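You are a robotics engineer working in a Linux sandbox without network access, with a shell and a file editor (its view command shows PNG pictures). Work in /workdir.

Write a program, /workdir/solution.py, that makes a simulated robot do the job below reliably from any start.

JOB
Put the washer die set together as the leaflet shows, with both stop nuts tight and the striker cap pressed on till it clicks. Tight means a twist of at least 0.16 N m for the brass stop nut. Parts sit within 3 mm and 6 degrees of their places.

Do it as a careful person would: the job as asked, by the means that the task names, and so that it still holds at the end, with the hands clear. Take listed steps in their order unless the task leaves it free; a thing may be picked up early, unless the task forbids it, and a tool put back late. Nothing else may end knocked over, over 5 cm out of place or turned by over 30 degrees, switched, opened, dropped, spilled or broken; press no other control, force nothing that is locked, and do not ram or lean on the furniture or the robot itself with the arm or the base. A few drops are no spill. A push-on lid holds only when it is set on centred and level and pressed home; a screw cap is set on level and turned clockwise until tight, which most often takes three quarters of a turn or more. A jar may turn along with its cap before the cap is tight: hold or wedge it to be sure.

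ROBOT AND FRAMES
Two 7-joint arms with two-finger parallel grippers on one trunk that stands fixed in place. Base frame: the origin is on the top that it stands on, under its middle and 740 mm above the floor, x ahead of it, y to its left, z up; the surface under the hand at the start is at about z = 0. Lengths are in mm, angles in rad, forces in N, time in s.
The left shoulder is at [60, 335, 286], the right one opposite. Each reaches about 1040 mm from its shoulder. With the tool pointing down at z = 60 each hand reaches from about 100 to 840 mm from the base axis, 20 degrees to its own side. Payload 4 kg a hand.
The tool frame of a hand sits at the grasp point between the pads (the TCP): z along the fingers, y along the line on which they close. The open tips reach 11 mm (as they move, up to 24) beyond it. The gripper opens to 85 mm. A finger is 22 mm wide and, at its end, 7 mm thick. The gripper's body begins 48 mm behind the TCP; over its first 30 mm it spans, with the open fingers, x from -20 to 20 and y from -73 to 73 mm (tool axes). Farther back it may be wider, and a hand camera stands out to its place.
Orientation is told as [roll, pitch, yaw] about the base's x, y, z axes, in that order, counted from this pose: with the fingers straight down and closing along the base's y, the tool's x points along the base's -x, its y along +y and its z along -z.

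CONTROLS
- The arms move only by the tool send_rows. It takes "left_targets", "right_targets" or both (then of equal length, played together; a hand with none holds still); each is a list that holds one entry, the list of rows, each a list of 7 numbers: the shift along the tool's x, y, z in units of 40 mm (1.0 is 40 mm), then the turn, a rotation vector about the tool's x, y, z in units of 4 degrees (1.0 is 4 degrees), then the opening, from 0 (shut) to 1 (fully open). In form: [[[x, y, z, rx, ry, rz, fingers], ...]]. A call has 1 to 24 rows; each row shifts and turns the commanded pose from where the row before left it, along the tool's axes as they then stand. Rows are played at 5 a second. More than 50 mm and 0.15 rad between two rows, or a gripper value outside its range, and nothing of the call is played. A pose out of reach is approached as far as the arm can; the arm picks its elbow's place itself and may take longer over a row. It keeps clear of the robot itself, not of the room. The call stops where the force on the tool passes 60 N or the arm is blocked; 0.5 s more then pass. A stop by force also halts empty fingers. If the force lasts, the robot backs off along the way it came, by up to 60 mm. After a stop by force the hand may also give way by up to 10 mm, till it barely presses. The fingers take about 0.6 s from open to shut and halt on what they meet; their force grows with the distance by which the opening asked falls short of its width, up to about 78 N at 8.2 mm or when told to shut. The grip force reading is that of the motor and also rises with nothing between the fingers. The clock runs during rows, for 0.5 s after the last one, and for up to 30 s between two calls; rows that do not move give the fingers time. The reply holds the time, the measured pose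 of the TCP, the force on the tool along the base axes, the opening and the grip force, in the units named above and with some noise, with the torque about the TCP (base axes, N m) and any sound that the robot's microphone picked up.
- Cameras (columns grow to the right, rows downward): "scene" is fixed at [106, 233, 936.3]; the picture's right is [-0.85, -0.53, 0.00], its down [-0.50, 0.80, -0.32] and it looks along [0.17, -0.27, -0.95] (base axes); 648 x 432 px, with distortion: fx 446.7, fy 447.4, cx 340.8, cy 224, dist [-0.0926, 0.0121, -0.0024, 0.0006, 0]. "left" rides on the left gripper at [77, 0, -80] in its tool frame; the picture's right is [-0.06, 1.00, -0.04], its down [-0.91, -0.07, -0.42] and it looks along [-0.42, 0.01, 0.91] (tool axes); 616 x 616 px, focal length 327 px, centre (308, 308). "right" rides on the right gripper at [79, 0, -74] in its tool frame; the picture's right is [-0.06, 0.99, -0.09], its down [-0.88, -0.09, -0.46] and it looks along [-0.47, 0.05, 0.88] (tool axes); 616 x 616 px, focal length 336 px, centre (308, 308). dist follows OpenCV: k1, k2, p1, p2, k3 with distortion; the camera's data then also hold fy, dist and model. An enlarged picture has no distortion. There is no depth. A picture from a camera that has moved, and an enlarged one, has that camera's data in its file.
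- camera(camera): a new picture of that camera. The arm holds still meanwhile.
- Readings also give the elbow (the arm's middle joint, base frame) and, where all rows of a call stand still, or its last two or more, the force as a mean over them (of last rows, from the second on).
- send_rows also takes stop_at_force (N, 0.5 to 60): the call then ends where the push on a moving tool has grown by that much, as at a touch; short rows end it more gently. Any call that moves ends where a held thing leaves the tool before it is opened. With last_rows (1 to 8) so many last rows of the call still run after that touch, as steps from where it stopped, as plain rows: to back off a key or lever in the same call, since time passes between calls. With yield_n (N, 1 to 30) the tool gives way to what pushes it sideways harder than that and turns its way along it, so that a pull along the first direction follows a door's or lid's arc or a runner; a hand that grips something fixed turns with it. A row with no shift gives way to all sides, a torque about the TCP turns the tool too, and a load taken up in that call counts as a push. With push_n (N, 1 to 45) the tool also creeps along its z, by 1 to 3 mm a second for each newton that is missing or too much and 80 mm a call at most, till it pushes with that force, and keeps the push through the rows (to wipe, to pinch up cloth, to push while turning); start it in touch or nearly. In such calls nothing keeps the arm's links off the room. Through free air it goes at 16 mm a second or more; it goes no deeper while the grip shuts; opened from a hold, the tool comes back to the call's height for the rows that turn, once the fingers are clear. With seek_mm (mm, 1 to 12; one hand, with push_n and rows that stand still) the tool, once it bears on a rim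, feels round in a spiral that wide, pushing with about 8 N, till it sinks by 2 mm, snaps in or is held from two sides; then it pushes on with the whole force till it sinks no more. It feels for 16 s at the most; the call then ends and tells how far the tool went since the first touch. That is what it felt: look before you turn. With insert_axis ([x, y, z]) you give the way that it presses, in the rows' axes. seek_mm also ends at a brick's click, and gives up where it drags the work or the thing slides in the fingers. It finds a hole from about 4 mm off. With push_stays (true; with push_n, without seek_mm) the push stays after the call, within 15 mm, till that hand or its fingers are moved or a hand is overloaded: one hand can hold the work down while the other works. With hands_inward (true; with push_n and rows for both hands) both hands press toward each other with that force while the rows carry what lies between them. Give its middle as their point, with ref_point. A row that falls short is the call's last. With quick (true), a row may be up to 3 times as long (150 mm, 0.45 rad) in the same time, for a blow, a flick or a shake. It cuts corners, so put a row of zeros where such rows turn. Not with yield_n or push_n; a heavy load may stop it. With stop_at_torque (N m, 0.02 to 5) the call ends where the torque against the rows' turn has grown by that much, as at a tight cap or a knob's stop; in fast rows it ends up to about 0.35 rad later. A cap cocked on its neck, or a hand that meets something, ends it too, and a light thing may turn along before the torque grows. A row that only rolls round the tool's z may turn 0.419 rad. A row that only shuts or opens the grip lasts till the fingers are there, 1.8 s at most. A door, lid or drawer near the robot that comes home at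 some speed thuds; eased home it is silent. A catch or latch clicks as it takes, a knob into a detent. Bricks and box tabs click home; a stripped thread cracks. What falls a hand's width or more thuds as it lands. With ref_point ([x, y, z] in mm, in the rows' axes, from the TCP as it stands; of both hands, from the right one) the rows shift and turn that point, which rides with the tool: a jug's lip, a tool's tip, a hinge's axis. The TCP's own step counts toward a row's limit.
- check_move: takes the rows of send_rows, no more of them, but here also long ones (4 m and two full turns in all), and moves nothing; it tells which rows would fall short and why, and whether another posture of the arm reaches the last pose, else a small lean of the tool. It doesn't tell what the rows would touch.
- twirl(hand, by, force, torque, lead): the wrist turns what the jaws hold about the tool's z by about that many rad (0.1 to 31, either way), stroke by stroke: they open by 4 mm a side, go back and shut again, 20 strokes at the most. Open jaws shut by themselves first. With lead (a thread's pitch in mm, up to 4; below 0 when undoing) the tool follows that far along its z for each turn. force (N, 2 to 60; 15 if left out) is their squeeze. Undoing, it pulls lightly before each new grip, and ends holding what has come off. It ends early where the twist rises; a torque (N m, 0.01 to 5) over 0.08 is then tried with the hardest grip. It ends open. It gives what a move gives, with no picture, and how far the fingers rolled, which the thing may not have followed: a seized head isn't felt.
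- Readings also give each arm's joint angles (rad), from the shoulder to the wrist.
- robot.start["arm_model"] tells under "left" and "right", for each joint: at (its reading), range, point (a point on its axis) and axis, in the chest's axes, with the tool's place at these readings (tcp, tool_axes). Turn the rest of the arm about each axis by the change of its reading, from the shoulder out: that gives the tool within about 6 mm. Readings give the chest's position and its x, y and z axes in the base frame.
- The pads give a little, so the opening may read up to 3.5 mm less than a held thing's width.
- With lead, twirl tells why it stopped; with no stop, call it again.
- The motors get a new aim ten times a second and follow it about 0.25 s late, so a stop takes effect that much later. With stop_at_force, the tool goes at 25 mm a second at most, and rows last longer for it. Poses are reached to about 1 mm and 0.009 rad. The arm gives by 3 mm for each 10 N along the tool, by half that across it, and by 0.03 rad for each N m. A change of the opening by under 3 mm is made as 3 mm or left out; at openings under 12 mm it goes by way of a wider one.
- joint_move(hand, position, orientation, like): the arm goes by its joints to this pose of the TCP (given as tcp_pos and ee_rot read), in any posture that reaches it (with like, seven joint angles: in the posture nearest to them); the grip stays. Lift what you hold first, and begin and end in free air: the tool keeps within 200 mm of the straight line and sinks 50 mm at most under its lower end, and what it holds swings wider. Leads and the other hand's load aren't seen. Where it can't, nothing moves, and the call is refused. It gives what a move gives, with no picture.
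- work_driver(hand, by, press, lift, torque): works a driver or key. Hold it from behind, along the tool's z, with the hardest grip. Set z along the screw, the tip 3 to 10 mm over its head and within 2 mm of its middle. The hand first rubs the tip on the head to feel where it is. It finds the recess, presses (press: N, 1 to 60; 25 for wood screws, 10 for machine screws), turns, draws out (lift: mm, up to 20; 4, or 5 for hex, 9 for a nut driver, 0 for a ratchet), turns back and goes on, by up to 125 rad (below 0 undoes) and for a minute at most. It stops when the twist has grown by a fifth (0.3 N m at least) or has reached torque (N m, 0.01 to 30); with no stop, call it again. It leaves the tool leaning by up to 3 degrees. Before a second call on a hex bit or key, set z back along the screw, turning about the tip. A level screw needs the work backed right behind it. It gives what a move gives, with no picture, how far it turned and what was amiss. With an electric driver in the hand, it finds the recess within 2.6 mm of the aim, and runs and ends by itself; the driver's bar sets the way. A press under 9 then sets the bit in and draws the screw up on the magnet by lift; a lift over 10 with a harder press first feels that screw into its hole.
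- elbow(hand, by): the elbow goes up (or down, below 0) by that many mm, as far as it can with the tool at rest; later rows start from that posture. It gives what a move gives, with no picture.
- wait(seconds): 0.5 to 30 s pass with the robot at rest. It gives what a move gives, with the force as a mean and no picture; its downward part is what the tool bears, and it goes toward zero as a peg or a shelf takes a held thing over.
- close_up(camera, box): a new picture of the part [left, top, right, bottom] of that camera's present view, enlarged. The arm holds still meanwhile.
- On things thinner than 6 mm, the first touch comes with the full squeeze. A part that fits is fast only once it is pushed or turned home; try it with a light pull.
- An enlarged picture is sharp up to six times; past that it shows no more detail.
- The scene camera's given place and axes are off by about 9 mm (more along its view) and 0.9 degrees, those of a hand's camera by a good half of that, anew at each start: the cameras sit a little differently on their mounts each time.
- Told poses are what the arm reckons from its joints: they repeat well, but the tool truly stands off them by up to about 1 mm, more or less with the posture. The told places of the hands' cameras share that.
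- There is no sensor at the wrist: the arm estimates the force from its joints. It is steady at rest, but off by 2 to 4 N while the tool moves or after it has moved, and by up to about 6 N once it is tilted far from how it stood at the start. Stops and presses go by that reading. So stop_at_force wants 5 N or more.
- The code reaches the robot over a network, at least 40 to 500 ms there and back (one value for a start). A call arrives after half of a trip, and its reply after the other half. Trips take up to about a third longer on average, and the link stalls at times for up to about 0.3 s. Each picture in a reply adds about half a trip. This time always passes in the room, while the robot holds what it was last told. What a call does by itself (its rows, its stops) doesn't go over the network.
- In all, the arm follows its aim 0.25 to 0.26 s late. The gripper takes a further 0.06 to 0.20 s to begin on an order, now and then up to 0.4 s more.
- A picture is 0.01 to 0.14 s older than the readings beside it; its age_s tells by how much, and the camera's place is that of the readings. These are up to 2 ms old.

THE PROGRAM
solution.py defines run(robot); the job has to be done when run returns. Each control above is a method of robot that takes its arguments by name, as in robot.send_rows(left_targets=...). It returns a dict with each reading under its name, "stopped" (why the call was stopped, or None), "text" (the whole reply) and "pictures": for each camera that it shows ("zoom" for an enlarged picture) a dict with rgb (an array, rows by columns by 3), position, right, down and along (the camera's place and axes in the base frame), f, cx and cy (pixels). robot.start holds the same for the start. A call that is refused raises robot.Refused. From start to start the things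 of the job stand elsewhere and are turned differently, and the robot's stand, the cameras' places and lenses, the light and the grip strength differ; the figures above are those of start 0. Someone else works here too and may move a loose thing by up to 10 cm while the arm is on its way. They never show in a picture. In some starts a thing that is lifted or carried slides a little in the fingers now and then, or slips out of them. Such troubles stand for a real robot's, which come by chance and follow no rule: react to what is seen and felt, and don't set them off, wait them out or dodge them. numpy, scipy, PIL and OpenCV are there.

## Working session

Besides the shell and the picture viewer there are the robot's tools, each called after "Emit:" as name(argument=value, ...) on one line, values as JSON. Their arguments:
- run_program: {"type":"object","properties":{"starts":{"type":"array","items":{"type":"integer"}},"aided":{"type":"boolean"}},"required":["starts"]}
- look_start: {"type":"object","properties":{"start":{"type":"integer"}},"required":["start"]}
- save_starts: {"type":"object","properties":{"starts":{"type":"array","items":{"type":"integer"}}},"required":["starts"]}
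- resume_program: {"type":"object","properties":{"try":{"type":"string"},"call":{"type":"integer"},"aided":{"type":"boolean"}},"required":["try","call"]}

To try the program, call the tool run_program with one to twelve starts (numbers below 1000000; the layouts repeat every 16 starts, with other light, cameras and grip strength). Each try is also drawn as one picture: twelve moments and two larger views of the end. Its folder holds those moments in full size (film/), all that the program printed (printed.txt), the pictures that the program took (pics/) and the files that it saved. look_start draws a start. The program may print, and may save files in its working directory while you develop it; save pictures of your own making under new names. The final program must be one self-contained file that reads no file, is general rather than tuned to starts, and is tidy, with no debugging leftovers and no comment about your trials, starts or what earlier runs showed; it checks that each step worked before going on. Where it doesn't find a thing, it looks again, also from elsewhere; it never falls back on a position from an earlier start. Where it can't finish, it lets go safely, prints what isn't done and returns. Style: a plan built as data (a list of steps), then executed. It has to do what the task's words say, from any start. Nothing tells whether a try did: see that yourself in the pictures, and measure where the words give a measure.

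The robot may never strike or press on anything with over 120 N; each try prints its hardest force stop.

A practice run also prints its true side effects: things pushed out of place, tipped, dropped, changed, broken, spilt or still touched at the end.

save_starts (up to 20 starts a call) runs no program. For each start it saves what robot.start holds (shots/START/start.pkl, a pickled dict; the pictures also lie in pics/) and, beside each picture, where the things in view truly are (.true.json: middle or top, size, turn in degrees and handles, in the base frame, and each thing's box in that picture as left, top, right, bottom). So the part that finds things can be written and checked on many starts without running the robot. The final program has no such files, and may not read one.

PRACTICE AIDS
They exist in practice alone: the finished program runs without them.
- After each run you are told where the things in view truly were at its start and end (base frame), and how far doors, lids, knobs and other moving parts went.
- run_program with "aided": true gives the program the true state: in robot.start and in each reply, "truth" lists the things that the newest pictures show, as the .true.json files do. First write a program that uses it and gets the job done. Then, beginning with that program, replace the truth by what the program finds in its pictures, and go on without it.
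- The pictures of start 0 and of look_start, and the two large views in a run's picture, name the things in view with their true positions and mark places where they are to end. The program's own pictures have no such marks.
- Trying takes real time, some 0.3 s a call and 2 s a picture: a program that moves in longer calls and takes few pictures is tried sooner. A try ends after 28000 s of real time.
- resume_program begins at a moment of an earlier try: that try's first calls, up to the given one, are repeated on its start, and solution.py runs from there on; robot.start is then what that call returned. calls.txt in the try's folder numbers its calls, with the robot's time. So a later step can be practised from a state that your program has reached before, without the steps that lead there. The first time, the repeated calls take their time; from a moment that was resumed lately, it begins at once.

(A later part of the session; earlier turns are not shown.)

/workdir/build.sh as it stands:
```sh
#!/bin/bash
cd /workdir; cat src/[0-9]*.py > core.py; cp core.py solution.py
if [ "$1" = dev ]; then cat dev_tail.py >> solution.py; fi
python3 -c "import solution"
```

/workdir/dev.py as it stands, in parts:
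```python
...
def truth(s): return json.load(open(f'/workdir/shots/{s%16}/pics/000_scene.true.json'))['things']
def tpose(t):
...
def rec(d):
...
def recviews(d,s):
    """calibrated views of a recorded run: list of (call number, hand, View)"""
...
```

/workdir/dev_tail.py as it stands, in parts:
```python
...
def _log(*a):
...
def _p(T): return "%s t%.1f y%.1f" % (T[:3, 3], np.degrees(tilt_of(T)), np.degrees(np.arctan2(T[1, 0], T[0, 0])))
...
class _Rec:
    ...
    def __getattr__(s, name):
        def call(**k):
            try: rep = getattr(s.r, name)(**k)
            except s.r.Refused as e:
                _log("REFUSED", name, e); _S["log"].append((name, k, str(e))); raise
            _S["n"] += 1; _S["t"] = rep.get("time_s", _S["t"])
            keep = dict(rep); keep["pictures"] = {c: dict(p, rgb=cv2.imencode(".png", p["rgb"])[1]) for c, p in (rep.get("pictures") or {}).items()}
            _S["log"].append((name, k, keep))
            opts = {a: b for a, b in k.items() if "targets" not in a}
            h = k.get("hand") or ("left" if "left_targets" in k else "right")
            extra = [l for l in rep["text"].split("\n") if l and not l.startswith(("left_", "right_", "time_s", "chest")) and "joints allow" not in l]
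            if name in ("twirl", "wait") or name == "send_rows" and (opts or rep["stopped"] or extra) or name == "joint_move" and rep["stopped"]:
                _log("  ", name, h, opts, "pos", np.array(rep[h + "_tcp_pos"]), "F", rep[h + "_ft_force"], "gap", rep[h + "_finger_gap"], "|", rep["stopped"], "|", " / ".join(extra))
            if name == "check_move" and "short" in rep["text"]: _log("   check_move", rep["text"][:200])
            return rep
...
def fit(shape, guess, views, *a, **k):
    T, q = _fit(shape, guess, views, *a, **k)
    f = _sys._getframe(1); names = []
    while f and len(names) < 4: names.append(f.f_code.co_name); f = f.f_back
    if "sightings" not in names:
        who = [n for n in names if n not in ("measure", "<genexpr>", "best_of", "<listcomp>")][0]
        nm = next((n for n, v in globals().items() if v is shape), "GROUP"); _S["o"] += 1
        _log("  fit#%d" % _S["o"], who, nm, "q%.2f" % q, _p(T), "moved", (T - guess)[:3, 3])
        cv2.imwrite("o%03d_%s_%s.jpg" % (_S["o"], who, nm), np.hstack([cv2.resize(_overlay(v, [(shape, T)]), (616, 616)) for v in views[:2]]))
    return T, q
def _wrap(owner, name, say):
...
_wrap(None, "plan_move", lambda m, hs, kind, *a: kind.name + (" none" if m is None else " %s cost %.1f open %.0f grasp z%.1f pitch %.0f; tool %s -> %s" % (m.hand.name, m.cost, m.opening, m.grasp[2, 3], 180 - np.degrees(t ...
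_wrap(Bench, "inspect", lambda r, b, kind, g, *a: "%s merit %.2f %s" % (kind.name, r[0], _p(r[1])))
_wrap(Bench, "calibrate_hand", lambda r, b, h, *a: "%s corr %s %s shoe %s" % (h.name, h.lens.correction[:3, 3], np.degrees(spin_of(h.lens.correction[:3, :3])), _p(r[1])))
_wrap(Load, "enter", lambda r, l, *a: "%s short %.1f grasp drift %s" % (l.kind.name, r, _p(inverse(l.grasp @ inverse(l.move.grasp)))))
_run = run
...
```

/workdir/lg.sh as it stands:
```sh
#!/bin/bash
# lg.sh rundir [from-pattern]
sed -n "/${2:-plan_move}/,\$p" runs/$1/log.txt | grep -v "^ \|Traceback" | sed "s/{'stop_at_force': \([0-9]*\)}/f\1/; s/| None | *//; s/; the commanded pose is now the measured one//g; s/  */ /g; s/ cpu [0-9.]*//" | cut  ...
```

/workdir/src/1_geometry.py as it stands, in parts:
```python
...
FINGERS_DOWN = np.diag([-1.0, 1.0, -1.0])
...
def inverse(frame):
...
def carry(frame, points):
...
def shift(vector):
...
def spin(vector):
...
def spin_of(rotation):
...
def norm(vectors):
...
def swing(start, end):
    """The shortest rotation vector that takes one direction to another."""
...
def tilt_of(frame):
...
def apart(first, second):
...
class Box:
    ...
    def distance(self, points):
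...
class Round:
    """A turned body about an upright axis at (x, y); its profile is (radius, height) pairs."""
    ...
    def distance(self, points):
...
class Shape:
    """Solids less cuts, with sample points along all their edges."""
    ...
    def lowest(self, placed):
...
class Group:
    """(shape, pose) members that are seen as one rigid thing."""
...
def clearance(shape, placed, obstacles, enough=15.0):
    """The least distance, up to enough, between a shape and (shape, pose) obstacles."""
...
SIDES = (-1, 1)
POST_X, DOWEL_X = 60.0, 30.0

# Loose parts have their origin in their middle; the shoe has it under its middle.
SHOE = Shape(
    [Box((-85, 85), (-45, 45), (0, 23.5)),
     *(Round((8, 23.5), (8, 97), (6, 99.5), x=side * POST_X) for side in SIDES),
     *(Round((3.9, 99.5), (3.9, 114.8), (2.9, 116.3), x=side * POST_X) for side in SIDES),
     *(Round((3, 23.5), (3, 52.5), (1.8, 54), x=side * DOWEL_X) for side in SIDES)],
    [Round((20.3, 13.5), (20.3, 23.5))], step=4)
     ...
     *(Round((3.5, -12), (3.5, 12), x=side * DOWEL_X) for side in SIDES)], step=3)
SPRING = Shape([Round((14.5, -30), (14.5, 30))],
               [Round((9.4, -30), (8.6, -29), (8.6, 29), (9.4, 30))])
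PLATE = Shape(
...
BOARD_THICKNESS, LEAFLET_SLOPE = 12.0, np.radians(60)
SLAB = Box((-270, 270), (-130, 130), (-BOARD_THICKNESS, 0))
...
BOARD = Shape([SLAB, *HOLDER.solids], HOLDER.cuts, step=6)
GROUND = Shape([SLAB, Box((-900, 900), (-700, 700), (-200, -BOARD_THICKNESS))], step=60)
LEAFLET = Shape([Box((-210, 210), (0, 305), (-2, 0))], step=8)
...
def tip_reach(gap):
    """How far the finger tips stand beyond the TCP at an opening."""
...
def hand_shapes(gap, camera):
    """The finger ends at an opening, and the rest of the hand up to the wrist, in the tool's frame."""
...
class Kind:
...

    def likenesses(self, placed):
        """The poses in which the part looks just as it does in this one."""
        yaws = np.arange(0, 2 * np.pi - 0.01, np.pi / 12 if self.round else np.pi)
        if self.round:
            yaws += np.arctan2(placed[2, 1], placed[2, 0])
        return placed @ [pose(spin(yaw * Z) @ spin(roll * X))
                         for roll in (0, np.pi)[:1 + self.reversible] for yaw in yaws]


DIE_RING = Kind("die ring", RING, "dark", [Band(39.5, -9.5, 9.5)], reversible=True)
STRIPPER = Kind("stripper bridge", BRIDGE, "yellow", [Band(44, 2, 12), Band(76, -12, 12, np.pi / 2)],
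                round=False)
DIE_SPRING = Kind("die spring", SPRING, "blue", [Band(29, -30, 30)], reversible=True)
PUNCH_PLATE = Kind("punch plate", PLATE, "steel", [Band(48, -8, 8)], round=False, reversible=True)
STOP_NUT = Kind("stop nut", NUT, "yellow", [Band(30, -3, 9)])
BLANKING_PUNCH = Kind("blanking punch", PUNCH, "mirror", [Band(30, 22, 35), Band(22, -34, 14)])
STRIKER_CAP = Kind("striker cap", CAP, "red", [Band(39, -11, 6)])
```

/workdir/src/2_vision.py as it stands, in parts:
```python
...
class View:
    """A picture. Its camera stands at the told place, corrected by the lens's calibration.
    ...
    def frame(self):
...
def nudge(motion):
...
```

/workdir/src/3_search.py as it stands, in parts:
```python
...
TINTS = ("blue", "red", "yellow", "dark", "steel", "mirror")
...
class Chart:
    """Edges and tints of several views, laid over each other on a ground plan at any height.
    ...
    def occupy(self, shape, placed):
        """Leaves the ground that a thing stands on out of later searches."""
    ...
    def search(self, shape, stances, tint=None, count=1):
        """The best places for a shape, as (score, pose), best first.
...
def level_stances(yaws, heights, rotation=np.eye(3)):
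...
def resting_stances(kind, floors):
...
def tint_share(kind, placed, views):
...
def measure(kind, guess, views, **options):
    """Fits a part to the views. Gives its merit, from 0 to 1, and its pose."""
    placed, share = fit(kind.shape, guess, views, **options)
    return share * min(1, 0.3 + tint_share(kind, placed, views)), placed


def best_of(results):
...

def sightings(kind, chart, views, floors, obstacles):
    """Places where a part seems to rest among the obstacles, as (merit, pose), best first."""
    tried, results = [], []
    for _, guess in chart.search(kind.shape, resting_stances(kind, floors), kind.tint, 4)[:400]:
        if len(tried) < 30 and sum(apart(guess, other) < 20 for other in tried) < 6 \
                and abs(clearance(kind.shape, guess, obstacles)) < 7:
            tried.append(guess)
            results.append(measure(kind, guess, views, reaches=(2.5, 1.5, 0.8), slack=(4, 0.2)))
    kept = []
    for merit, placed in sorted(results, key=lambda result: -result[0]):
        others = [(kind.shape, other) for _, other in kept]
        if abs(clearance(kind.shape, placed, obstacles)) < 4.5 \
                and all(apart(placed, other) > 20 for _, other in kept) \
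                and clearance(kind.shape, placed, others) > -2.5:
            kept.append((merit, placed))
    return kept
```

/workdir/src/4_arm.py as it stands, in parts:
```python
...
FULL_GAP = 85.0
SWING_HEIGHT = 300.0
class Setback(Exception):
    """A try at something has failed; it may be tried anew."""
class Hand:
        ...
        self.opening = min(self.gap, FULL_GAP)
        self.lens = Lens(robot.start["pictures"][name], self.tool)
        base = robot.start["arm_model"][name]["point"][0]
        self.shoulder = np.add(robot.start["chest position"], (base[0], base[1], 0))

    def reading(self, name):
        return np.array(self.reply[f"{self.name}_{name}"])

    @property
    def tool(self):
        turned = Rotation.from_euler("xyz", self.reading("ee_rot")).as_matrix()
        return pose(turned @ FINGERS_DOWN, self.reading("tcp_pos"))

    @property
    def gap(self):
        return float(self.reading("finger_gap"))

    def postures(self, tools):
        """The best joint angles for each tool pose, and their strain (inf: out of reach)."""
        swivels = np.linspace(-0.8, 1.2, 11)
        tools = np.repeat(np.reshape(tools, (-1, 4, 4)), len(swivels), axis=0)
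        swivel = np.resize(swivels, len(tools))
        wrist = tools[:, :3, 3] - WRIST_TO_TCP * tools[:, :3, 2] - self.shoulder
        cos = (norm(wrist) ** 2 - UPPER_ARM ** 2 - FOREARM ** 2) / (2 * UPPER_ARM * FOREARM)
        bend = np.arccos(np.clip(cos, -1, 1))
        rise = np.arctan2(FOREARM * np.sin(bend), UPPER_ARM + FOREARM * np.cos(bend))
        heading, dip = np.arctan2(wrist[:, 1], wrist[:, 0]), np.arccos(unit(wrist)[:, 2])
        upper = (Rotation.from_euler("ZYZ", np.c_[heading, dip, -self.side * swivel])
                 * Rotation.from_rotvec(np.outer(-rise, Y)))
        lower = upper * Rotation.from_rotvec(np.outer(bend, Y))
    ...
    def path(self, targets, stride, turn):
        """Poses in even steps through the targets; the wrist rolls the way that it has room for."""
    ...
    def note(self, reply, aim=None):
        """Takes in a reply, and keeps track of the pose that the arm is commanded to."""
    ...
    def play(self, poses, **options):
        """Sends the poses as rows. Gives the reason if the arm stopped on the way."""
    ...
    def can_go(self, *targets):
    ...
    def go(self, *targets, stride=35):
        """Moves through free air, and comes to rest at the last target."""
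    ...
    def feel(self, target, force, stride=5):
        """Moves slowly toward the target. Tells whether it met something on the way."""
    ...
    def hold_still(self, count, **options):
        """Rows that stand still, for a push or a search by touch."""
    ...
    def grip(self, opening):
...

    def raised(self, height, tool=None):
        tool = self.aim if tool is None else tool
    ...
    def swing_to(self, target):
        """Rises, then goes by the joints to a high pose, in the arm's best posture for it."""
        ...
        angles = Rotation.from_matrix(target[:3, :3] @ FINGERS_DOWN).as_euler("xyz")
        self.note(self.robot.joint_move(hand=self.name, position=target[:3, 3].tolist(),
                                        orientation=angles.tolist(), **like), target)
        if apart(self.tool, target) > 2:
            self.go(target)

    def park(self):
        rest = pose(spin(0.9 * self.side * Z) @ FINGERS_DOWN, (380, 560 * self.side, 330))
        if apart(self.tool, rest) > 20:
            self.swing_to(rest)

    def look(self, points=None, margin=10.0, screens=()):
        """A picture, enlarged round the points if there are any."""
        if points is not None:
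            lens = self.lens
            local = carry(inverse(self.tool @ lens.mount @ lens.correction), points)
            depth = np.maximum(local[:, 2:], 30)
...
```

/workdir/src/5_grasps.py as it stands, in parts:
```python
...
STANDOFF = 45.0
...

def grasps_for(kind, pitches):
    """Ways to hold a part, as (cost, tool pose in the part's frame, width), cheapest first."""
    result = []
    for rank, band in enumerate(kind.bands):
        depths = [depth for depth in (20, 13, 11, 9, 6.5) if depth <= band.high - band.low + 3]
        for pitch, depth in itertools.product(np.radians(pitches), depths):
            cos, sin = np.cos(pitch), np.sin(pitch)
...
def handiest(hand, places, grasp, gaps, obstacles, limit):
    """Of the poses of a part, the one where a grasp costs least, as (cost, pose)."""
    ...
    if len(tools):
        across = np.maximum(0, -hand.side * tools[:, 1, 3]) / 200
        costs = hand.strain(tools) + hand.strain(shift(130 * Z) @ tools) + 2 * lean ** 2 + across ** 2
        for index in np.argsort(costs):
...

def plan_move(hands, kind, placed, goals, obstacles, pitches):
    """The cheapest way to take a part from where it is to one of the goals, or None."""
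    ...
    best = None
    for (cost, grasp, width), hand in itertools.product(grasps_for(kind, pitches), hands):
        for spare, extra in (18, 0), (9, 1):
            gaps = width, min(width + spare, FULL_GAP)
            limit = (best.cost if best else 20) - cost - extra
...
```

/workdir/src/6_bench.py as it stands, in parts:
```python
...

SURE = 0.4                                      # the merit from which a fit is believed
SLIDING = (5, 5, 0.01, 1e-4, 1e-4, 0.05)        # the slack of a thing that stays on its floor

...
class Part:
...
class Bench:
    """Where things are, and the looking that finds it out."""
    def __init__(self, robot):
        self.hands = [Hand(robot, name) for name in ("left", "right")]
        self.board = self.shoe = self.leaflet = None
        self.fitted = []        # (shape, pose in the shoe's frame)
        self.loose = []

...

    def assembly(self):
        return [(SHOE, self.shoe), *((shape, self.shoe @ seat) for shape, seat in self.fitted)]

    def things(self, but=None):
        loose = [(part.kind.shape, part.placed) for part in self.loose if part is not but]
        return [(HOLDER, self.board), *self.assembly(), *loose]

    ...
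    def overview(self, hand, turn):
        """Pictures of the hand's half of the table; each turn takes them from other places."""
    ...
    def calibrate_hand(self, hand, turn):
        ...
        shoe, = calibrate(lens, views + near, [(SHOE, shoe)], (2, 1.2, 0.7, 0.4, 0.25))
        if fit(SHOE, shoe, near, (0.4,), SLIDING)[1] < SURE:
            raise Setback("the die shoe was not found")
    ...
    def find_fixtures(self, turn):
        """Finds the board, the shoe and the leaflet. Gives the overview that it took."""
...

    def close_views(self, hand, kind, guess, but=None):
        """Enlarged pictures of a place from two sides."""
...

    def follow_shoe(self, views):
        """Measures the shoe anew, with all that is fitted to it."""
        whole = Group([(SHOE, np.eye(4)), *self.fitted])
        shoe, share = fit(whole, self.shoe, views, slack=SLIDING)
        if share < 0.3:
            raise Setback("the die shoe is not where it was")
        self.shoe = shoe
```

```bash
cd /workdir && python3 - <<'EOF'
p='src/1_geometry.py'; s=open(p).read()
s=s.replace('''SPRING = Shape([Round((14.5, -30), (14.5, 30))],
               [Round((9.4, -30), (8.6, -29), (8.6, 29), (9.4, 30))])''','''SPRING = Shape([Round((14.5, -30), (14.5, 30))], [Round((9.2, -30), (9.2, 30))])''')
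s=s.replace('''    def likenesses(self, placed):''','''    def righted(self, placed):
        """The pose with its upper end up, and level if it is so within what can be measured."""
        if self.reversible and placed[2, 2] < 0:
            placed = placed @ pose(spin(np.pi * X))
        lean = swing(placed[:3, 2], Z if placed[2, 2] > 0 else -Z)
        if norm(lean) * self.shape.radius < 2.5:
            placed = pose(spin(lean) @ placed[:3, :3], placed[:3, 3])
        return placed

    def likenesses(self, placed):''')
s=s.replace("yaws += np.arctan2(placed[2, 1], placed[2, 0])","yaws += np.arctan2(placed[2, 1], placed[2, 0] + 1e-3)")
open(p,'w').write(s)

p='src/3_search.py'; s=open(p).read()
a=s.index('def sightings(')
s=s[:a]+'''def unrest(kind, placed, obstacles):
    """How far a part in this pose would hover over, or sink into, what is round it."""
    return abs(clearance(kind.shape, placed, obstacles))


def sightings(kind, chart, views, floors, obstacles, each):
    """Places where a part seems to rest among the obstacles, as (merit, pose), best first.

    each is how many attitudes are tried at one place.
    """
    tried, results = [], []
    for _, guess in chart.search(kind.shape, resting_stances(kind, floors), kind.tint, 5)[:500]:
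        if len(tried) < 36 and sum(apart(guess, other) < 20 for other in tried) < each \\
                and unrest(kind, guess, obstacles) < 5:
            tried.append(guess)
            merit, placed = measure(kind, guess, views, reaches=(2.5, 1.5, 0.8), slack=(4, 0.2))
            results.append((merit * (1 if unrest(kind, placed, obstacles) < 4.5 else 0.6), placed))
    kept = []
    for merit, placed in sorted(results, key=lambda result: -result[0]):
        if all(apart(placed, other) > 20 for _, other in kept) \\
                and clearance(kind.shape, placed, [(kind.shape, other) for _, other in kept]) > -2.5:
            kept.append((merit, placed))
    return kept
'''
s=s.replace('''    return share * min(1, 0.3 + tint_share(kind, placed, views)), placed
''','''    return share * min(1, 0.3 + tint_share(kind, placed, views)), placed
''')
open(p,'w').write(s)

p='src/4_arm.py'; s=open(p).read()
s=s.replace('''        self.note(self.robot.joint_move(hand=self.name, position=target[:3, 3].tolist(),
                                        orientation=angles.tolist(), **like), target)
        if apart(self.tool, target) > 2:
            self.go(target)
''','''        try:
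            self.note(self.robot.joint_move(hand=self.name, position=target[:3, 3].tolist(),
                                            orientation=angles.tolist(), **like), target)
        except self.robot.Refused:
            self.go(target)
        if apart(self.tool, target) > 10:
            raise Setback(f"the {self.name} arm did not get round")

    def approach(self, target):
        """Brings the empty hand to a pose from above."""
        lean = norm(spin_of(self.aim[:3, :3].T @ target[:3, :3]))
        if apart(self.aim, target) > 25 or lean > 0.3:
            self.swing_to(self.raised(SWING_HEIGHT, target))
        self.go(target)
''')
s=s.replace('''    def postures(self, tools):''','''    @property
    def holding(self):
        return self.gap > self.opening + 3

    def postures(self, tools):''')
open(p,'w').write(s)

p='src/5_grasps.py'; s=open(p).read()
s=s.replace('''        across = np.maximum(0, -hand.side * tools[:, 1, 3]) / 200
''','').replace(" + 2 * lean ** 2 + across ** 2"," + 2 * lean ** 2")
s=s.replace('''        for spare, extra in (18, 0), (9, 1):
            gaps''','''        detour = 0.7 * hands.index(hand) + max(0, -hand.side * placed[1, 3] / 200) ** 2
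        for spare, extra in (18, detour), (9, detour + 1):
            gaps''')
open(p,'w').write(s)

p='src/6_bench.py'; s=open(p).read()
s=s.replace('''SURE = 0.4                                      # the merit from which a fit is believed
''','''LIKELY, SURE = 0.3, 0.52                        # merits of a fit
''')
s=s.replace('''        self.fitted = []        # (shape, pose in the shoe's frame)
''','''        self.fitted = {}        # seat: the part's pose in the shoe's frame
''')
s=s.replace('''        return [(SHOE, self.shoe), *((shape, self.shoe @ seat) for shape, seat in self.fitted)]
''','''        fitted = [(seat.kind.shape, shoe @ placed) for seat, placed in self.fitted.items()]
        return [(SHOE, shoe), *fitted]
''').replace("def assembly(self):","def assembly(self, shoe):").replace("*self.assembly(), *loose","*self.assembly(self.shoe), *loose")
s=s.replace("SLIDING)[1] < SURE:","SLIDING)[1] < SURE:")
a=s.index('    def close_views(')
s=s[:a]+'''    def follow_shoe(self, views):
        """Measures the shoe anew, with all that is fitted to it. Tells whether it was there."""
        shoe, share = fit(Group(self.assembly(np.eye(4))), self.shoe, views, slack=SLIDING)
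        if share > LIKELY:
            self.shoe = shoe
        return share > LIKELY

    def recover_shoe(self, views):
        """Finds the shoe in an overview, in case it has been moved."""
        whole, (x, y, z) = Group(self.assembly(np.eye(4))), self.shoe[:3, 3]
        chart = Chart(views, (x - 220, y - 220), (x + 220, y + 220), 2.5)
        _, found = chart.search(whole, level_stances(range(-90, 90, 2), [z], self.shoe[:3, :3]))[0]
        _, self.shoe = best_of(fit(whole, guess, views, (3, 2, 1), SLIDING)[::-1]
                               for guess in (self.shoe, found))

    def close_views(self, centre, span, screens):
        """Enlarged pictures of a place from two sides."""
        hand = self.call(min(self.hands, key=lambda hand: norm(hand.shoulder - centre)))
        rotation = spin(0.3 * hand.side * Z) @ spin(0.15 * Y) @ FINGERS_DOWN
        views = []
        for side in SIDES:
            x, y = max(centre[0] + 60 + 30 * side, 300), centre[1] + 90 * side * hand.side
            hand.swing_to(pose(rotation, (x, y, SWING_HEIGHT)))
            views.append(hand.look(centre + span * np.array([X, -X, Y, -Y]), 0, screens))
        return views

    def floors(self, place=None):
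        """The heights that a part may rest on: table and board, and near it the assembly."""
        heights = [-BOARD_THICKNESS, 0]
        if place is not None and SHOE.distance(carry(inverse(self.shoe), place) * (1, 1, 0)) < 10:
            heights += [SHOE_TOP, *(placed[2, 3] + seat.kind.shape.points[:, 2].max()
                                    for seat, placed in self.fitted.items() if not seat.kind.round)]
        return self.shoe[2, 3] + np.array(heights)

    def inspect(self, part, doubt=12):
        """Has a close look round the place where a part may be. Gives the best (merit, pose)."""
        kind, centre = part.kind, part.placed[:3, 3]
        span = kind.shape.radius + doubt
        views = self.close_views(centre, span, self.things(part))
        chart = Chart(views, centre[:2] - span - 15, centre[:2] + span + 15, 1.5)
        obstacles = self.obstacles(part)
        found = sightings(kind, chart, views, self.floors(centre), obstacles, 12)
        fits = [measure(kind, guess, views) for _, guess in [(0, part.placed), *found[:1]]]
        return best_of((merit, kind.righted(placed)) for merit, placed in fits
                       if unrest(kind, placed, obstacles) < 4.5)

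    def confirm(self, kind, found, count, doubt=12):
        """Has a close look at sightings of a kind, and keeps the best ones as loose parts."""
        unsure = []
        for _, guess in found:
            if count > 0:
                merit, placed = self.inspect(Part(kind, guess), doubt)
                if merit > SURE:
                    self.loose.append(Part(kind, placed))
                    count -= 1
                elif merit > LIKELY:
                    unsure.append((merit, placed))
        unsure.sort(key=lambda result: -result[0])
        self.loose += [Part(kind, placed) for _, placed in unsure[:count]]

    def survey(self, kinds, turn):
        """Finds the loose parts of these kinds. In later turns it takes nothing on trust."""
        if self.leaflet is None:
            views = self.find_fixtures(turn)
        else:
            views = [view for hand in self.hands for view in self.overview(hand, turn)]
            self.recover_shoe(views)
        self.loose, middle = [], self.board[1, 3]
        chart = Chart(views, (40, middle - 480), (660, middle + 480), 2, [(BOARD, self.board)])
        for kind in sorted(set(kinds), key=lambda kind: (TINTS.index(kind.tint), -kind.shape.radius)):
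            for thing in (LEAFLET, self.leaflet), *self.things():
                chart.occupy(*thing)
            found = sightings(kind, chart, views, self.floors(), self.obstacles(), 5)
            count = kinds.count(kind)
            bar = max(SURE - 0.1, best_of(found[count:])[0] + 0.15) if turn < 2 else 1
            plain = [Part(kind, placed) for merit, placed in found[:count] if merit > bar]
            self.loose += plain
            self.confirm(kind, found[len(plain):5], count - len(plain))
            missing = count - len(self.parts(kind))
            self.confirm(kind, [(0, self.shoe @ shift((45 * side, 0, 50))) for side in SIDES],
                         missing, 50)

    def parts(self, kind):
        return [part for part in self.loose if part.kind is kind]

    def free_spots(self, part):
        """Three roomy places, on the board or the table, to set a part down."""
        grid = np.array([(x, y, 0) for x in range(-390, 391, 15) for y in range(-105, 106, 15)])
        edge = np.maximum(np.abs(grid[:, 0]) - SLAB.high[0], np.abs(grid[:, 1]) - SLAB.high[1])
        grid[edge > 0, 2] = -BOARD_THICKNESS
        spots = carry(self.board, grid[np.abs(edge) > part.kind.shape.radius + 5])
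        room = np.min([shape.distance(carry(inverse(placed), spots + 15 * Z))
                       for shape, placed in self.obstacles(part) if shape is not GROUND], 0)
        worth = np.minimum(room, 110) - 0.1 * norm(spots - part.placed[:3, 3])
        chosen = []
        for _ in range(3):
            chosen.append(spots[np.argmax(worth)])
            worth[norm(spots - chosen[-1]) < 100] = -np.inf
        return chosen
'''
open(p,'w').write(s)
p='src/1_geometry.py'; s=open(p).read()
s=s.replace("POST_X, DOWEL_X = 60.0, 30.0","POST_X, DOWEL_X, SHOE_TOP = 60.0, 30.0, 23.5")
a=s.index('SHOE = Shape('); b=s.index('RING = ')
s=s[:a]+s[a:b].replace('23.5','SHOE_TOP')+s[b:]
open(p,'w').write(s)
EOF
cat > src/7_job.py <<'EOF'


# ---------------------------------------------------------------- handling parts

SQUEEZE = 9.0                                   # how far under a part's width the fingers are sent
IN_FINGERS = (2, 0.3, 2, 0.02, 0.1, 0.02)       # the slack of a part held across its y axis


@dataclass(frozen=True, eq=False)
class Seat:
    """A part's place in the die set."""
    kind: Kind
    x: float                # of the part's middle, in the shoe's frame
    z: float
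    travel: float           # the way down from where the part first meets the assembly
    pitch: int              # how many degrees the fingers may stand off the part's axis
    proud: float = 0.0      # how far above its place the part rests until it is fastened

    def pose(self, raised=0.0):
        return shift((self.x, 0, self.z + raised))

    def holds(self, placed, proud):
        """Tells whether a part, by its pose in the shoe's frame, is seated or at most proud above."""
        x, y, z = placed[:3, 3] - self.pose()[:3, 3]
        square = tilt_of(placed) < 0.1 and (self.kind.round or abs(placed[1, 0]) < 0.1)
        return square and np.hypot(x, y) < 3 and -3 < z < proud + 3


class Load:
    """A part on its way, from the grasp to the release."""

    def __init__(self, bench, part, move):
        self.bench, self.part, self.move = bench, part, move
        self.hand, self.kind, self.grasp = bench.call(move.hand), part.kind, move.grasp

    @property
    def placed(self):
        return self.hand.tool @ inverse(self.grasp)

    def check_grip(self):
        if abs(self.hand.gap - self.move.width) > 4:
            raise Setback(f"the fingers do not hold the {self.kind.name}")

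    def take(self):
        hand, kind, move = self.hand, self.kind, self.move
        hand.opening = move.opening
        hand.approach(move.source @ self.grasp @ shift(-STANDOFF * Z))
        view = hand.look(carry(move.source, kind.shape.points), 12, self.bench.things(self.part))
        merit, source = measure(kind, move.source, [view], slack=(1.5, 0.02))
        if merit < LIKELY or apart(source, move.source) > 4:
            raise Setback(f"the {kind.name} is not where it was")
        eye, seen = view.frame[:3, 3], source[:3, 3]
        position = eye + (seen - eye) * norm(move.source[:3, 3] - eye) / norm(seen - eye)
        tool = pose(move.source[:3, :3], position) @ self.grasp
        hand.go(tool @ shift(-30 * Z))
        if hand.feel(tool, 10, stride=3) and apart(hand.tool, tool) > 2:
            raise Setback(f"the fingers met something on their way to the {kind.name}")
        hand.grip(move.width - SQUEEZE)
        if abs(hand.gap - move.width) > 4:
            hand.grip(move.opening)
            raise Setback(f"the fingers missed the {kind.name}")

    def bring_to(self, target):
        """Carries the part to a pose, no higher than it takes to clear what is on the way."""
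        hand, tool = self.hand, target @ self.grasp
        hang = max((place @ self.grasp)[2, 3] - self.kind.shape.lowest(place)
                   for place in (self.placed, target))
        height = self.bench.shoe[2, 3] + 135 + hang
        hand.go(hand.raised(min(height, hand.aim[2, 3] + 30)), stride=10)
        way = hand.raised(height), hand.raised(height, tool), tool
        if hand.can_go(*way):
            hand.go(*way, stride=25)
        else:
            hand.swing_to(hand.raised(SWING_HEIGHT, tool))
            hand.go(tool, stride=25)
        self.check_grip()

    def look_at(self):
        """Measures how the part sits in the fingers, where it may have slid or turned."""
        view, expected = self.hand.look(carry(self.placed, self.kind.shape.points), 12), self.placed
        merit, placed = measure(self.kind, expected, [view], slack=IN_FINGERS)
        if merit < SURE + 0.1:
            guesses = [view.tool @ nudge((x, 0, z, 0, pitch, 0)) @ inverse(self.grasp)
                       for x in (-6, 0, 6) for z in (-5, 0, 5, 10) for pitch in (-0.3, 0, 0.3)]
            _, guess = best_of(measure(self.kind, guess, [view], reaches=(3, 1.5, 0.8),
                                       slack=IN_FINGERS) for guess in guesses)
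            merit, placed = best_of([(merit + 0.03, placed),
                                     measure(self.kind, guess, [view], slack=IN_FINGERS)])
        if merit < LIKELY:
            raise Setback(f"the {self.kind.name} cannot be made out in the fingers")
        self.grasp = inverse(placed) @ view.tool

    def line_up(self, seat, place):
        """Brings the part just above its way into the seat. Gives the tool's pose at the seat."""
        bench, hand, shape = self.bench, self.hand, self.kind.shape
        hover = shift(max(seat.travel + 15, 40) * Z) @ bench.shoe @ place
        if shape.radius > POST_X:       # a long part would hide the shoe from the camera
            hover = hover @ shift(-np.sign(hover[0, 1]) * shape.radius * Y)
        self.bring_to(hover)
        if not bench.follow_shoe([hand.look(carry(bench.shoe, SHOE.points), 10,
                                            [(shape, self.placed)])]):
            raise Setback("the die shoe is not where it was")
        self.look_at()
        seated = bench.shoe @ place @ self.grasp
        ends, rest = (clearance(piece, seated, bench.obstacles(self.part))
                      for piece in hand.lens.hand_shapes(self.move.width))
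        if ends < -0.5 or rest < 2:
            raise Setback(f"the {self.kind.name} has slid too far in the fingers")
        hand.go(shift((seat.travel + 15) * Z) @ seated, shift((seat.travel + 5) * Z) @ seated,
                stride=12)
        return seated

    def lower(self, tool, force):
        """Goes down by touch until the part bears. Gives how far the tool stays above its pose."""
        self.hand.feel(shift(-2 * Z) @ tool, force, stride=2.5)
        self.check_grip()
        return self.hand.tool[2, 3] - tool[2, 3]

    def enter(self, seat):
        """Lowers the part into its seat. Where it catches, it is lifted and lined up anew."""
        place = inverse(self.bench.shoe) @ self.move.target
        for _ in range(3):
            seated = self.line_up(seat, place)
            short = self.lower(seated, 12)
            if seat.proud + 2.5 < short < seat.travel - 3:
                short = self.lower(shift(-10 * Z) @ seated, 30)
            if short < seat.proud + 2.5:
                return
        raise Setback(f"the {self.kind.name} catches {short:.0f} mm above its seat")

    def set_down(self, target):
        self.bring_to(shift(25 * Z) @ target)
        self.lower(shift(-6 * Z) @ target @ self.grasp, 7)

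    def release(self):
        self.hand.grip(self.move.opening)
        self.hand.go(self.hand.aim @ shift(-STANDOFF * Z), stride=15)

    def deliver(self, seat=None):
        """Takes the part to its seat or to the move's target; failing that, back where it lay."""
        self.take()
        try:
            self.enter(seat) if seat else self.set_down(self.move.target)
        except Setback:
            if self.hand.holding:
                self.set_down(self.move.source)
                self.release()
            raise
        self.release()


def relocate(bench, part):
    """Sets a part down where there is room: upright if a grasp allows that, else on its side."""
    kind, spots = part.kind, bench.free_spots(part)
    for tilts in [0 * X], [np.pi / 2 * X, np.pi / 2 * Y][kind.round:], [np.pi * X]:
        yaws = [0] if kind.round and not tilts[0][1] else np.arange(8) * np.pi / 4
        rotations = [spin(yaw * Z) @ spin(tilt) for tilt in tilts for yaw in yaws]
        goals = [pose(rotation, spot - kind.shape.lowest(pose(rotation)) * Z)
                 for rotation in rotations for spot in spots]
        move = plan_move(bench.hands, kind, part.placed, goals, bench.obstacles(part), 180)
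        if move:
            Load(bench, part, move).deliver()
            part.placed = move.target
            return
    raise Setback(f"the fingers cannot get at the {kind.name}")


def measure_in_seat(bench, hand, seat, raised):
    """Looks at a part that should be in its seat. Gives its pose in the shoe's frame."""
    guess, kind = bench.shoe @ seat.pose(raised), seat.kind
    screens = [thing for thing in bench.things() if thing[0] is not kind.shape]
    view = hand.look(carry(guess, kind.shape.points), 15, screens)
    merit, placed = measure(kind, guess, [view], slack=(0.3, 0.3, 2, 0.01, 0.01, 0.01))
    if merit < LIKELY:
        raise Setback(f"the {kind.name} is not to be seen in its seat")
    return inverse(bench.shoe) @ kind.righted(placed)


def hover_over(bench, seat, grasp, gaps):
    """Brings an empty hand above a seated part. Gives the hand and its pose at the part."""
    places = seat.kind.likenesses(bench.shoe @ bench.fitted[seat])
    obstacles = [thing for thing in bench.obstacles() if thing[0] is not seat.kind.shape]
    hand = bench.call(min(bench.hands, key=lambda hand: apart(hand.tool, places[0])))
    nearest = np.argmax((places @ grasp)[:, :3, 1] @ hand.tool[:3, 1])
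    for choice in places[[nearest]], places:
        _, place = handiest(hand, choice, grasp, gaps, obstacles, 20)
        if place is not None:
            hand.opening = gaps[1]
            hand.approach(place @ grasp @ shift(-STANDOFF * Z))
            return hand, place @ grasp
    raise Setback(f"the fingers cannot get at the {seat.kind.name}")


# ---------------------------------------------------------------- the steps

THREAD_PITCH, TIGHT_TWIST, PRESS_FORCE = 1.25, 0.3, 45


def fit_part(bench, seat):
    """Fetches a part, by way of a better place if it lies awkwardly, and seats it."""
    kind, goal = seat.kind, bench.shoe @ seat.pose(seat.proud)
    if not bench.parts(kind):
        raise Setback(f"no {kind.name} was found")
    part = min(bench.parts(kind), key=lambda part: apart(part.placed, goal))
    for _ in range(4):
        merit, placed = bench.inspect(part)
        if merit < LIKELY:
            raise Setback(f"the {kind.name} is not where it was")
        part.placed, placed = placed, inverse(bench.shoe) @ placed
        if seat.holds(placed, seat.proud):
            break
        move = plan_move(bench.hands, kind, part.placed, [bench.shoe @ seat.pose()],
                         bench.obstacles(part), seat.pitch)
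        if move:
            Load(bench, part, move).deliver(seat)
            placed = measure_in_seat(bench, move.hand, seat, seat.proud)
            break
        relocate(bench, part)
    if not seat.holds(placed, seat.proud):
        raise Setback(f"the {kind.name} is not in its seat")
    bench.loose.remove(part)
    bench.fitted[seat] = seat.pose(seat.proud)


def screw_tight(bench, seat):
    """Runs a nut down its stud until the twist is reached, and sees that it is down."""
    _, grasp, width = grasps_for(seat.kind, 0)[0]
    hand, tool = hover_over(bench, seat, grasp, (width, width + 18))
    raised = bench.fitted[seat][2, 3] - seat.z
    for _ in range(7):
        middle = (bench.shoe @ seat.pose(raised) @ grasp)[:3, 3]
        upright = spin(swing(hand.aim[:3, 2], -Z)) @ hand.aim[:3, :3]
        if hand.feel(pose(upright, middle), 10):
            raise Setback("the fingers met something on their way to the nut")
        hand.twirl(by=31, force=25, torque=TIGHT_TWIST, lead=THREAD_PITCH)
        raised = max(0, raised - hand.reply["fingers rolled"] * THREAD_PITCH / (2 * np.pi))
        bench.fitted[seat] = seat.pose(raised)
        if hand.reply["stopped"]:
            break
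    tight = "torque asked for" in hand.reply["text"]
    hand.grip(width + 18)
    hand.go(shift(STANDOFF * Z) @ hand.aim, stride=15)
    if not (seat.holds(measure_in_seat(bench, hand, seat, raised), 0) and tight):
        raise Setback("the nut is not down and tight")
    bench.fitted[seat] = seat.pose()


def press_home(bench, seat):
    """Presses on the cap with the shut fingers until it clicks, and sees that it is down."""
    grasp = pose(FINGERS_DOWN, (seat.kind.shape.points[:, 2].max() + tip_reach(0)) * Z)
    hand, tool = hover_over(bench, seat, grasp, (0, 0))
    hand.feel(shift(-seat.proud * Z) @ tool, 7, stride=3)
    hand.hold_still(15, push_n=PRESS_FORCE)
    hand.go(shift(STANDOFF * Z) @ tool, stride=10)
    hand.grip(FULL_GAP)
    if not seat.holds(measure_in_seat(bench, hand, seat, 0), 0):
        raise Setback("the cap has not gone home")
    bench.fitted[seat] = seat.pose()


Step = namedtuple("Step", "words action seat")

SPRING_SEATS = [Seat(DIE_SPRING, side * POST_X, 54, travel=93, pitch=60) for side in SIDES]
NUT_SEATS = [Seat(STOP_NUT, side * POST_X, 110, travel=16, pitch=30, proud=7.5) for side in SIDES]
CAP_SEAT = Seat(STRIKER_CAP, 0, 117, travel=8, pitch=30, proud=6)

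PLAN = [
    Step("lay the die ring in the shoe", fit_part, Seat(DIE_RING, 0, 25, travel=10, pitch=30)),
    Step("set the stripper bridge on its dowels", fit_part, Seat(STRIPPER, 0, 36, travel=30, pitch=30)),
    Step("slip the first spring on its post", fit_part, SPRING_SEATS[0]),
    Step("slip the second spring on its post", fit_part, SPRING_SEATS[1]),
    Step("slide the punch plate on the posts", fit_part, Seat(PUNCH_PLATE, 0, 92, travel=33, pitch=30)),
    Step("set the first stop nut on its stud", fit_part, NUT_SEATS[0]),
    Step("screw the first stop nut tight", screw_tight, NUT_SEATS[0]),
    Step("set the second stop nut on its stud", fit_part, NUT_SEATS[1]),
    Step("screw the second stop nut tight", screw_tight, NUT_SEATS[1]),
    Step("put the punch through the plate", fit_part, Seat(BLANKING_PUNCH, 0, 78, travel=58, pitch=45)),
    Step("set the striker cap on the punch", fit_part, CAP_SEAT),
    Step("press the striker cap home", press_home, CAP_SEAT),
]
TRIES = 8


def carry_out(bench, steps):
    """Does the first of the steps. After a setback it clears the hands, looks round and tries anew."""
    step, kinds = steps[0], [step.seat.kind for step in steps if step.action is fit_part]
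    for turn in range(TRIES):
        try:
            if turn or bench.leaflet is None:
                bench.survey(kinds, turn)
            step.action(bench, step.seat)
            return True
        except (Setback, bench.robot.Refused) as setback:
            print(f"{step.words}: {setback}")
            bench.clear_hands()
    return False


def run(robot):
    bench, steps = Bench(robot), list(PLAN)
    while steps and carry_out(bench, steps):
        steps.pop(0)
    bench.clear_hands()
    print("Not done: " + "; ".join(step.words for step in steps) if steps else "The die set is together.")
EOF
python3 - <<'EOF'
p='/workdir/src/5_grasps.py'; s=open(p).read()
s=s.replace('''def grasps_for(kind, pitches):
    """Ways to hold a part, as (cost, tool pose in the part's frame, width), cheapest first."""
    result = []
''','''def grasps_for(kind, most_pitch):
    """Ways to hold a part, as (cost, tool pose in the part's frame, width), cheapest first."""
    result, pitches = [], np.radians(range(-most_pitch, most_pitch + 1, 15))
''').replace("itertools.product(np.radians(pitches), depths)","itertools.product(pitches, depths)").replace("obstacles, pitches):","obstacles, most_pitch):").replace("grasps_for(kind, pitches), hands","grasps_for(kind, most_pitch), hands")
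open(p,'w').write(s)
p='/workdir/src/4_arm.py'; s=open(p).read()
s=s.replace('''    def raised(self''','''    def twirl(self, **options):
        self.note(self.robot.twirl(hand=self.name, **options))
        self.opening = self.gap

    def withdraw(self):
        """Lowers whatever the fingers still hold until it bears, lets go, and rises."""
        if self.holding:
            self.feel(shift(-self.aim[2, 3] * Z) @ self.aim, 7, stride=4)
            self.grip(self.gap + 12)
        if self.aim[2, 3] < SWING_HEIGHT - 10:
            back = self.aim @ shift(-20 * Z)
            self.play(self.path([back, self.raised(SWING_HEIGHT, back)], 20, 0.14))
        self.grip(FULL_GAP)

    def raised(self''')
open(p,'w').write(s)
p='/workdir/src/6_bench.py'; s=open(p).read()
s=s.replace('''        self.hands = [Hand''','''        self.robot = robot
        self.hands = [Hand''')
s=s.replace('''    def assembly(self''','''    def clear_hands(self):
        for hand in self.hands:
            hand.withdraw()

    def assembly(self''')
open(p,'w').write(s)
p='/workdir/dev_tail.py'; s=open(p).read()
s=s.replace('''lambda r, b, kind, g, *a: "%s merit %.2f %s" % (kind.name, r[0], _p(r[1])))''','''lambda r, b, part, *a: "%s merit %.2f %s from %s" % (part.kind.name, r[0], None if r[1] is None else _p(r[1]), part.placed[:3, 3]))''')
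s=s.replace('''_wrap(Load, "enter", lambda r, l, *a: "%s short %.1f grasp drift %s" % (l.kind.name, r, _p(inverse(l.grasp @ inverse(l.move.grasp)))))''','''_wrap(Load, "lower", lambda r, l, *a: "%s short %.1f drift %s" % (l.kind.name, r, _p(inverse(l.grasp @ inverse(l.move.grasp)))))
_wrap(None, "measure_in_seat", lambda r, b, h, seat, *a: "%s off %s t%.1f" % (seat.kind.name, (r - seat.pose())[:3, 3], np.degrees(tilt_of(r))))
_wrap(Bench, "survey", lambda r, b, *a: " ".join("%s%s" % (p.kind.name.split()[-1], p.placed[:3, 3].astype(int)) for p in b.loose))
_sightings = sightings
def sightings(kind, *a):
    r = _sightings(kind, *a)
    if a[-1] < 10: _log("  sightings", kind.name, ["%.2f %s" % (m, p[:2, 3].astype(int)) for m, p in r[:5]])
    return r
_print = print
def print(*a, **k):
    _print(*a, **k)
    if not k: _log("PRINT", *a)''')
s=s.replace('''and "joints allow" not in l]''','''and "joints allow" not in l and not l.startswith("stopped")]''')
s=s.replace('''    if "sightings" not in names:''','''    if "sightings" not in names and len(k.get("reaches", "1234")) != 3:''').replace("len(names) < 4","len(names) < 5")
open(p,'w').write(s)
EOF
cd /workdir; ./build.sh dev
```

```text
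(no output)
```

```bash
cd /workdir && sed -i 's/return self.gap > self.opening + 3$/return self.gap > self.opening + 3 and self.reading("finger_force") > 8/' src/4_arm.py && ./build.sh dev && cat > t_plan.py <<'EOF'
from dev import *
import time,sys,core
cal=pickle.load(open('tmp/cal7.pkl','rb'))
f=lambda T:'lean%.0f yaw%.0f at %s'%(180-np.degrees(tilt_of(T)),np.degrees(np.arctan2(-T[0,1],T[1,1])),T[:3,3].astype(int))
def say(m): return None if m is None else '%s c%.1f o%.0f w%d z%.1f p%.0f %s -> %s'%(m.hand.name,m.cost,m.opening-m.width,m.width,m.grasp[2,3],180-np.degrees(tilt_of(m.grasp)),f(m.source@m.grasp),f(m.target@m.grasp))
Load.deliver=lambda s,seat=None:print('    reloc',say(s.move)); Bench.call=lambda s,h:h
for s,kind,p in ((0,STRIKER_CAP,None),(11,BLANKING_PUNCH,None),(6,PUNCH_PLATE,None),(13,DIE_SPRING,None),(7,STOP_NUT,pose(spin(np.pi*X),(300,-100,18))),(7,STRIPPER,pose(spin(np.pi*X),(300,-100,21))),(7,DIE_RING,pose(spin(np.pi/2*X),(300,-100,29))),(7,STRIKER_CAP,pose(spin(np.pi*X),(300,-100,20)))):
    st,L=pickle.load(open(f'runs/007_start{s}/log.pkl','rb')); R=types.SimpleNamespace(start=st)
    B=Bench(R); H=dict(zip(('left','right'),B.hands))
    H['left'].lens.correction,H['right'].lens.correction,B.board,B.shoe,B.leaflet=cal[s]
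    V=[View(p,H[h].lens,g) for h,p,g in L]
    B.shoe[2,3]=B.board[2,3]=[tpose(t) for t in truth(s) if 'shoe' in t['name']][0][2,3]
    if p is None:
        t=max((t for t in truth(s) if kind.name in t['name']),key=lambda t:t['tilt'])
        m,p=best_of(measure(kind,pose(spin(np.radians(y)*Z)@spin(np.radians(t['tilt'])*X),t['centre']),V,reaches=(1.5,.8),slack=(.3,.01)) for y in range(0,360,8))
    part=Part(kind,kind.righted(p)); B.loose=[part]; seat=[x.seat for x in PLAN if x.seat.kind is kind][0]
    for k in range(4):
        t0=time.time(); m=plan_move(B.hands,kind,part.placed,[B.shoe@seat.pose()],B.obstacles(part),seat.pitch)
        print(s,kind.name,'t%.0f'%np.degrees(tilt_of(part.placed)),say(m),'%.1fs'%(time.time()-t0),flush=True)
        if m: break
        try: relocate(B,part); print('    %.1fs'%(time.time()-t0))
        except Setback as e: print(e); break
EOF
timeout 550 python3 t_plan.py
```

```text
0 striker cap t21 right c1.4 o18 w39 z8.3 p15 lean6 yaw6 at [499 -77  26] -> lean15 yaw-172 at [359 -18 137] 0.3s
11 blanking punch t82 None 0.3s
    reloc right c3.3 o18 w30 z33.0 p90 lean8 yaw-2 at [ 550 -145   28] -> lean0 yaw-0 at [478 128  35]
    2.9s
11 blanking punch t90 None 0.2s
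    reloc left c5.4 o18 w30 z43.0 p60 lean30 yaw-0 at [488 128  33] -> lean60 yaw-105 at [448 142  82]
    1.1s
11 blanking punch t0 left c1.0 o18 w30 z45.5 p0 lean0 yaw-105 at [445 128  85] -> lean0 yaw-3 at [394 -64 127] 0.0s
6 punch plate t24 left c4.2 o18 w48 z20.1 p15 lean28 yaw-170 at [225 310  31] -> lean15 yaw90 at [361  60 119] 0.2s
13 die spring t89 left c5.2 o18 w29 z31.6 p45 lean46 yaw-6 at [141 245  20] -> lean45 yaw24 at [356  35  91] 0.7s
7 stop nut t180 None 0.1s
    reloc right c7.3 o18 w30 z-15.0 p120 lean60 yaw-30 at [ 312 -107   32] -> lean30 yaw135 at [ 434 -253   25]
    4.2s
7 stop nut t90 None 0.1s
    reloc right c4.0 o18 w30 z-5.7 p105 lean15 yaw135 at [ 427 -247   27] -> lean15 yaw135 at [ 479 -332   27]
    1.9s
7 stop nut t90 right c7.9 o18 w30 z18.4 p30 lean60 yaw135 at [ 462 -315   19] -> lean30 yaw146 at [389 114 137] 0.1s
7 stripper bridge t180 None 0.2s
    reloc right c10.6 o9 w76 z-13.6 p150 lean30 yaw-90 at [300 -96  34] -> lean60 yaw-45 at [ 303 -143   34]
    3.3s
7 stripper bridge t90 None 0.2s
    reloc right c6.7 o9 w76 z14.2 p45 lean45 yaw-45 at [ 283 -123   36] -> lean45 yaw-45 at [ 297 -137   35]
    1.4s
7 stripper bridge t0 right c1.8 o18 w44 z20.7 p15 lean15 yaw-135 at [ 296 -130   41] -> lean15 yaw-94 at [378  63  65] 0.1s
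7 die ring t90 None 0.3s
    reloc right c5.5 o18 w39 z17.0 p60 lean33 yaw-90 at [296 -83  42] -> lean60 yaw-60 at [ 430 -254   24]
    2.9s
7 die ring t0 right c1.7 o18 w39 z23.1 p0 lean0 yaw-90 at [ 423 -243   31] -> lean0 yaw-124 at [378  59  57] 0.7s
7 striker cap t180 None 0.1s
    reloc right c6.8 o18 w39 z-18.5 p120 lean60 yaw-30 at [ 311 -106   38] -> lean30 yaw135 at [ 436 -256   29]
    5.3s
7 striker cap t90 right c6.5 o18 w39 z7.6 p30 lean60 yaw135 at [ 418 -237   24] -> lean30 yaw-19 at [370  62 133] 0.1s
```

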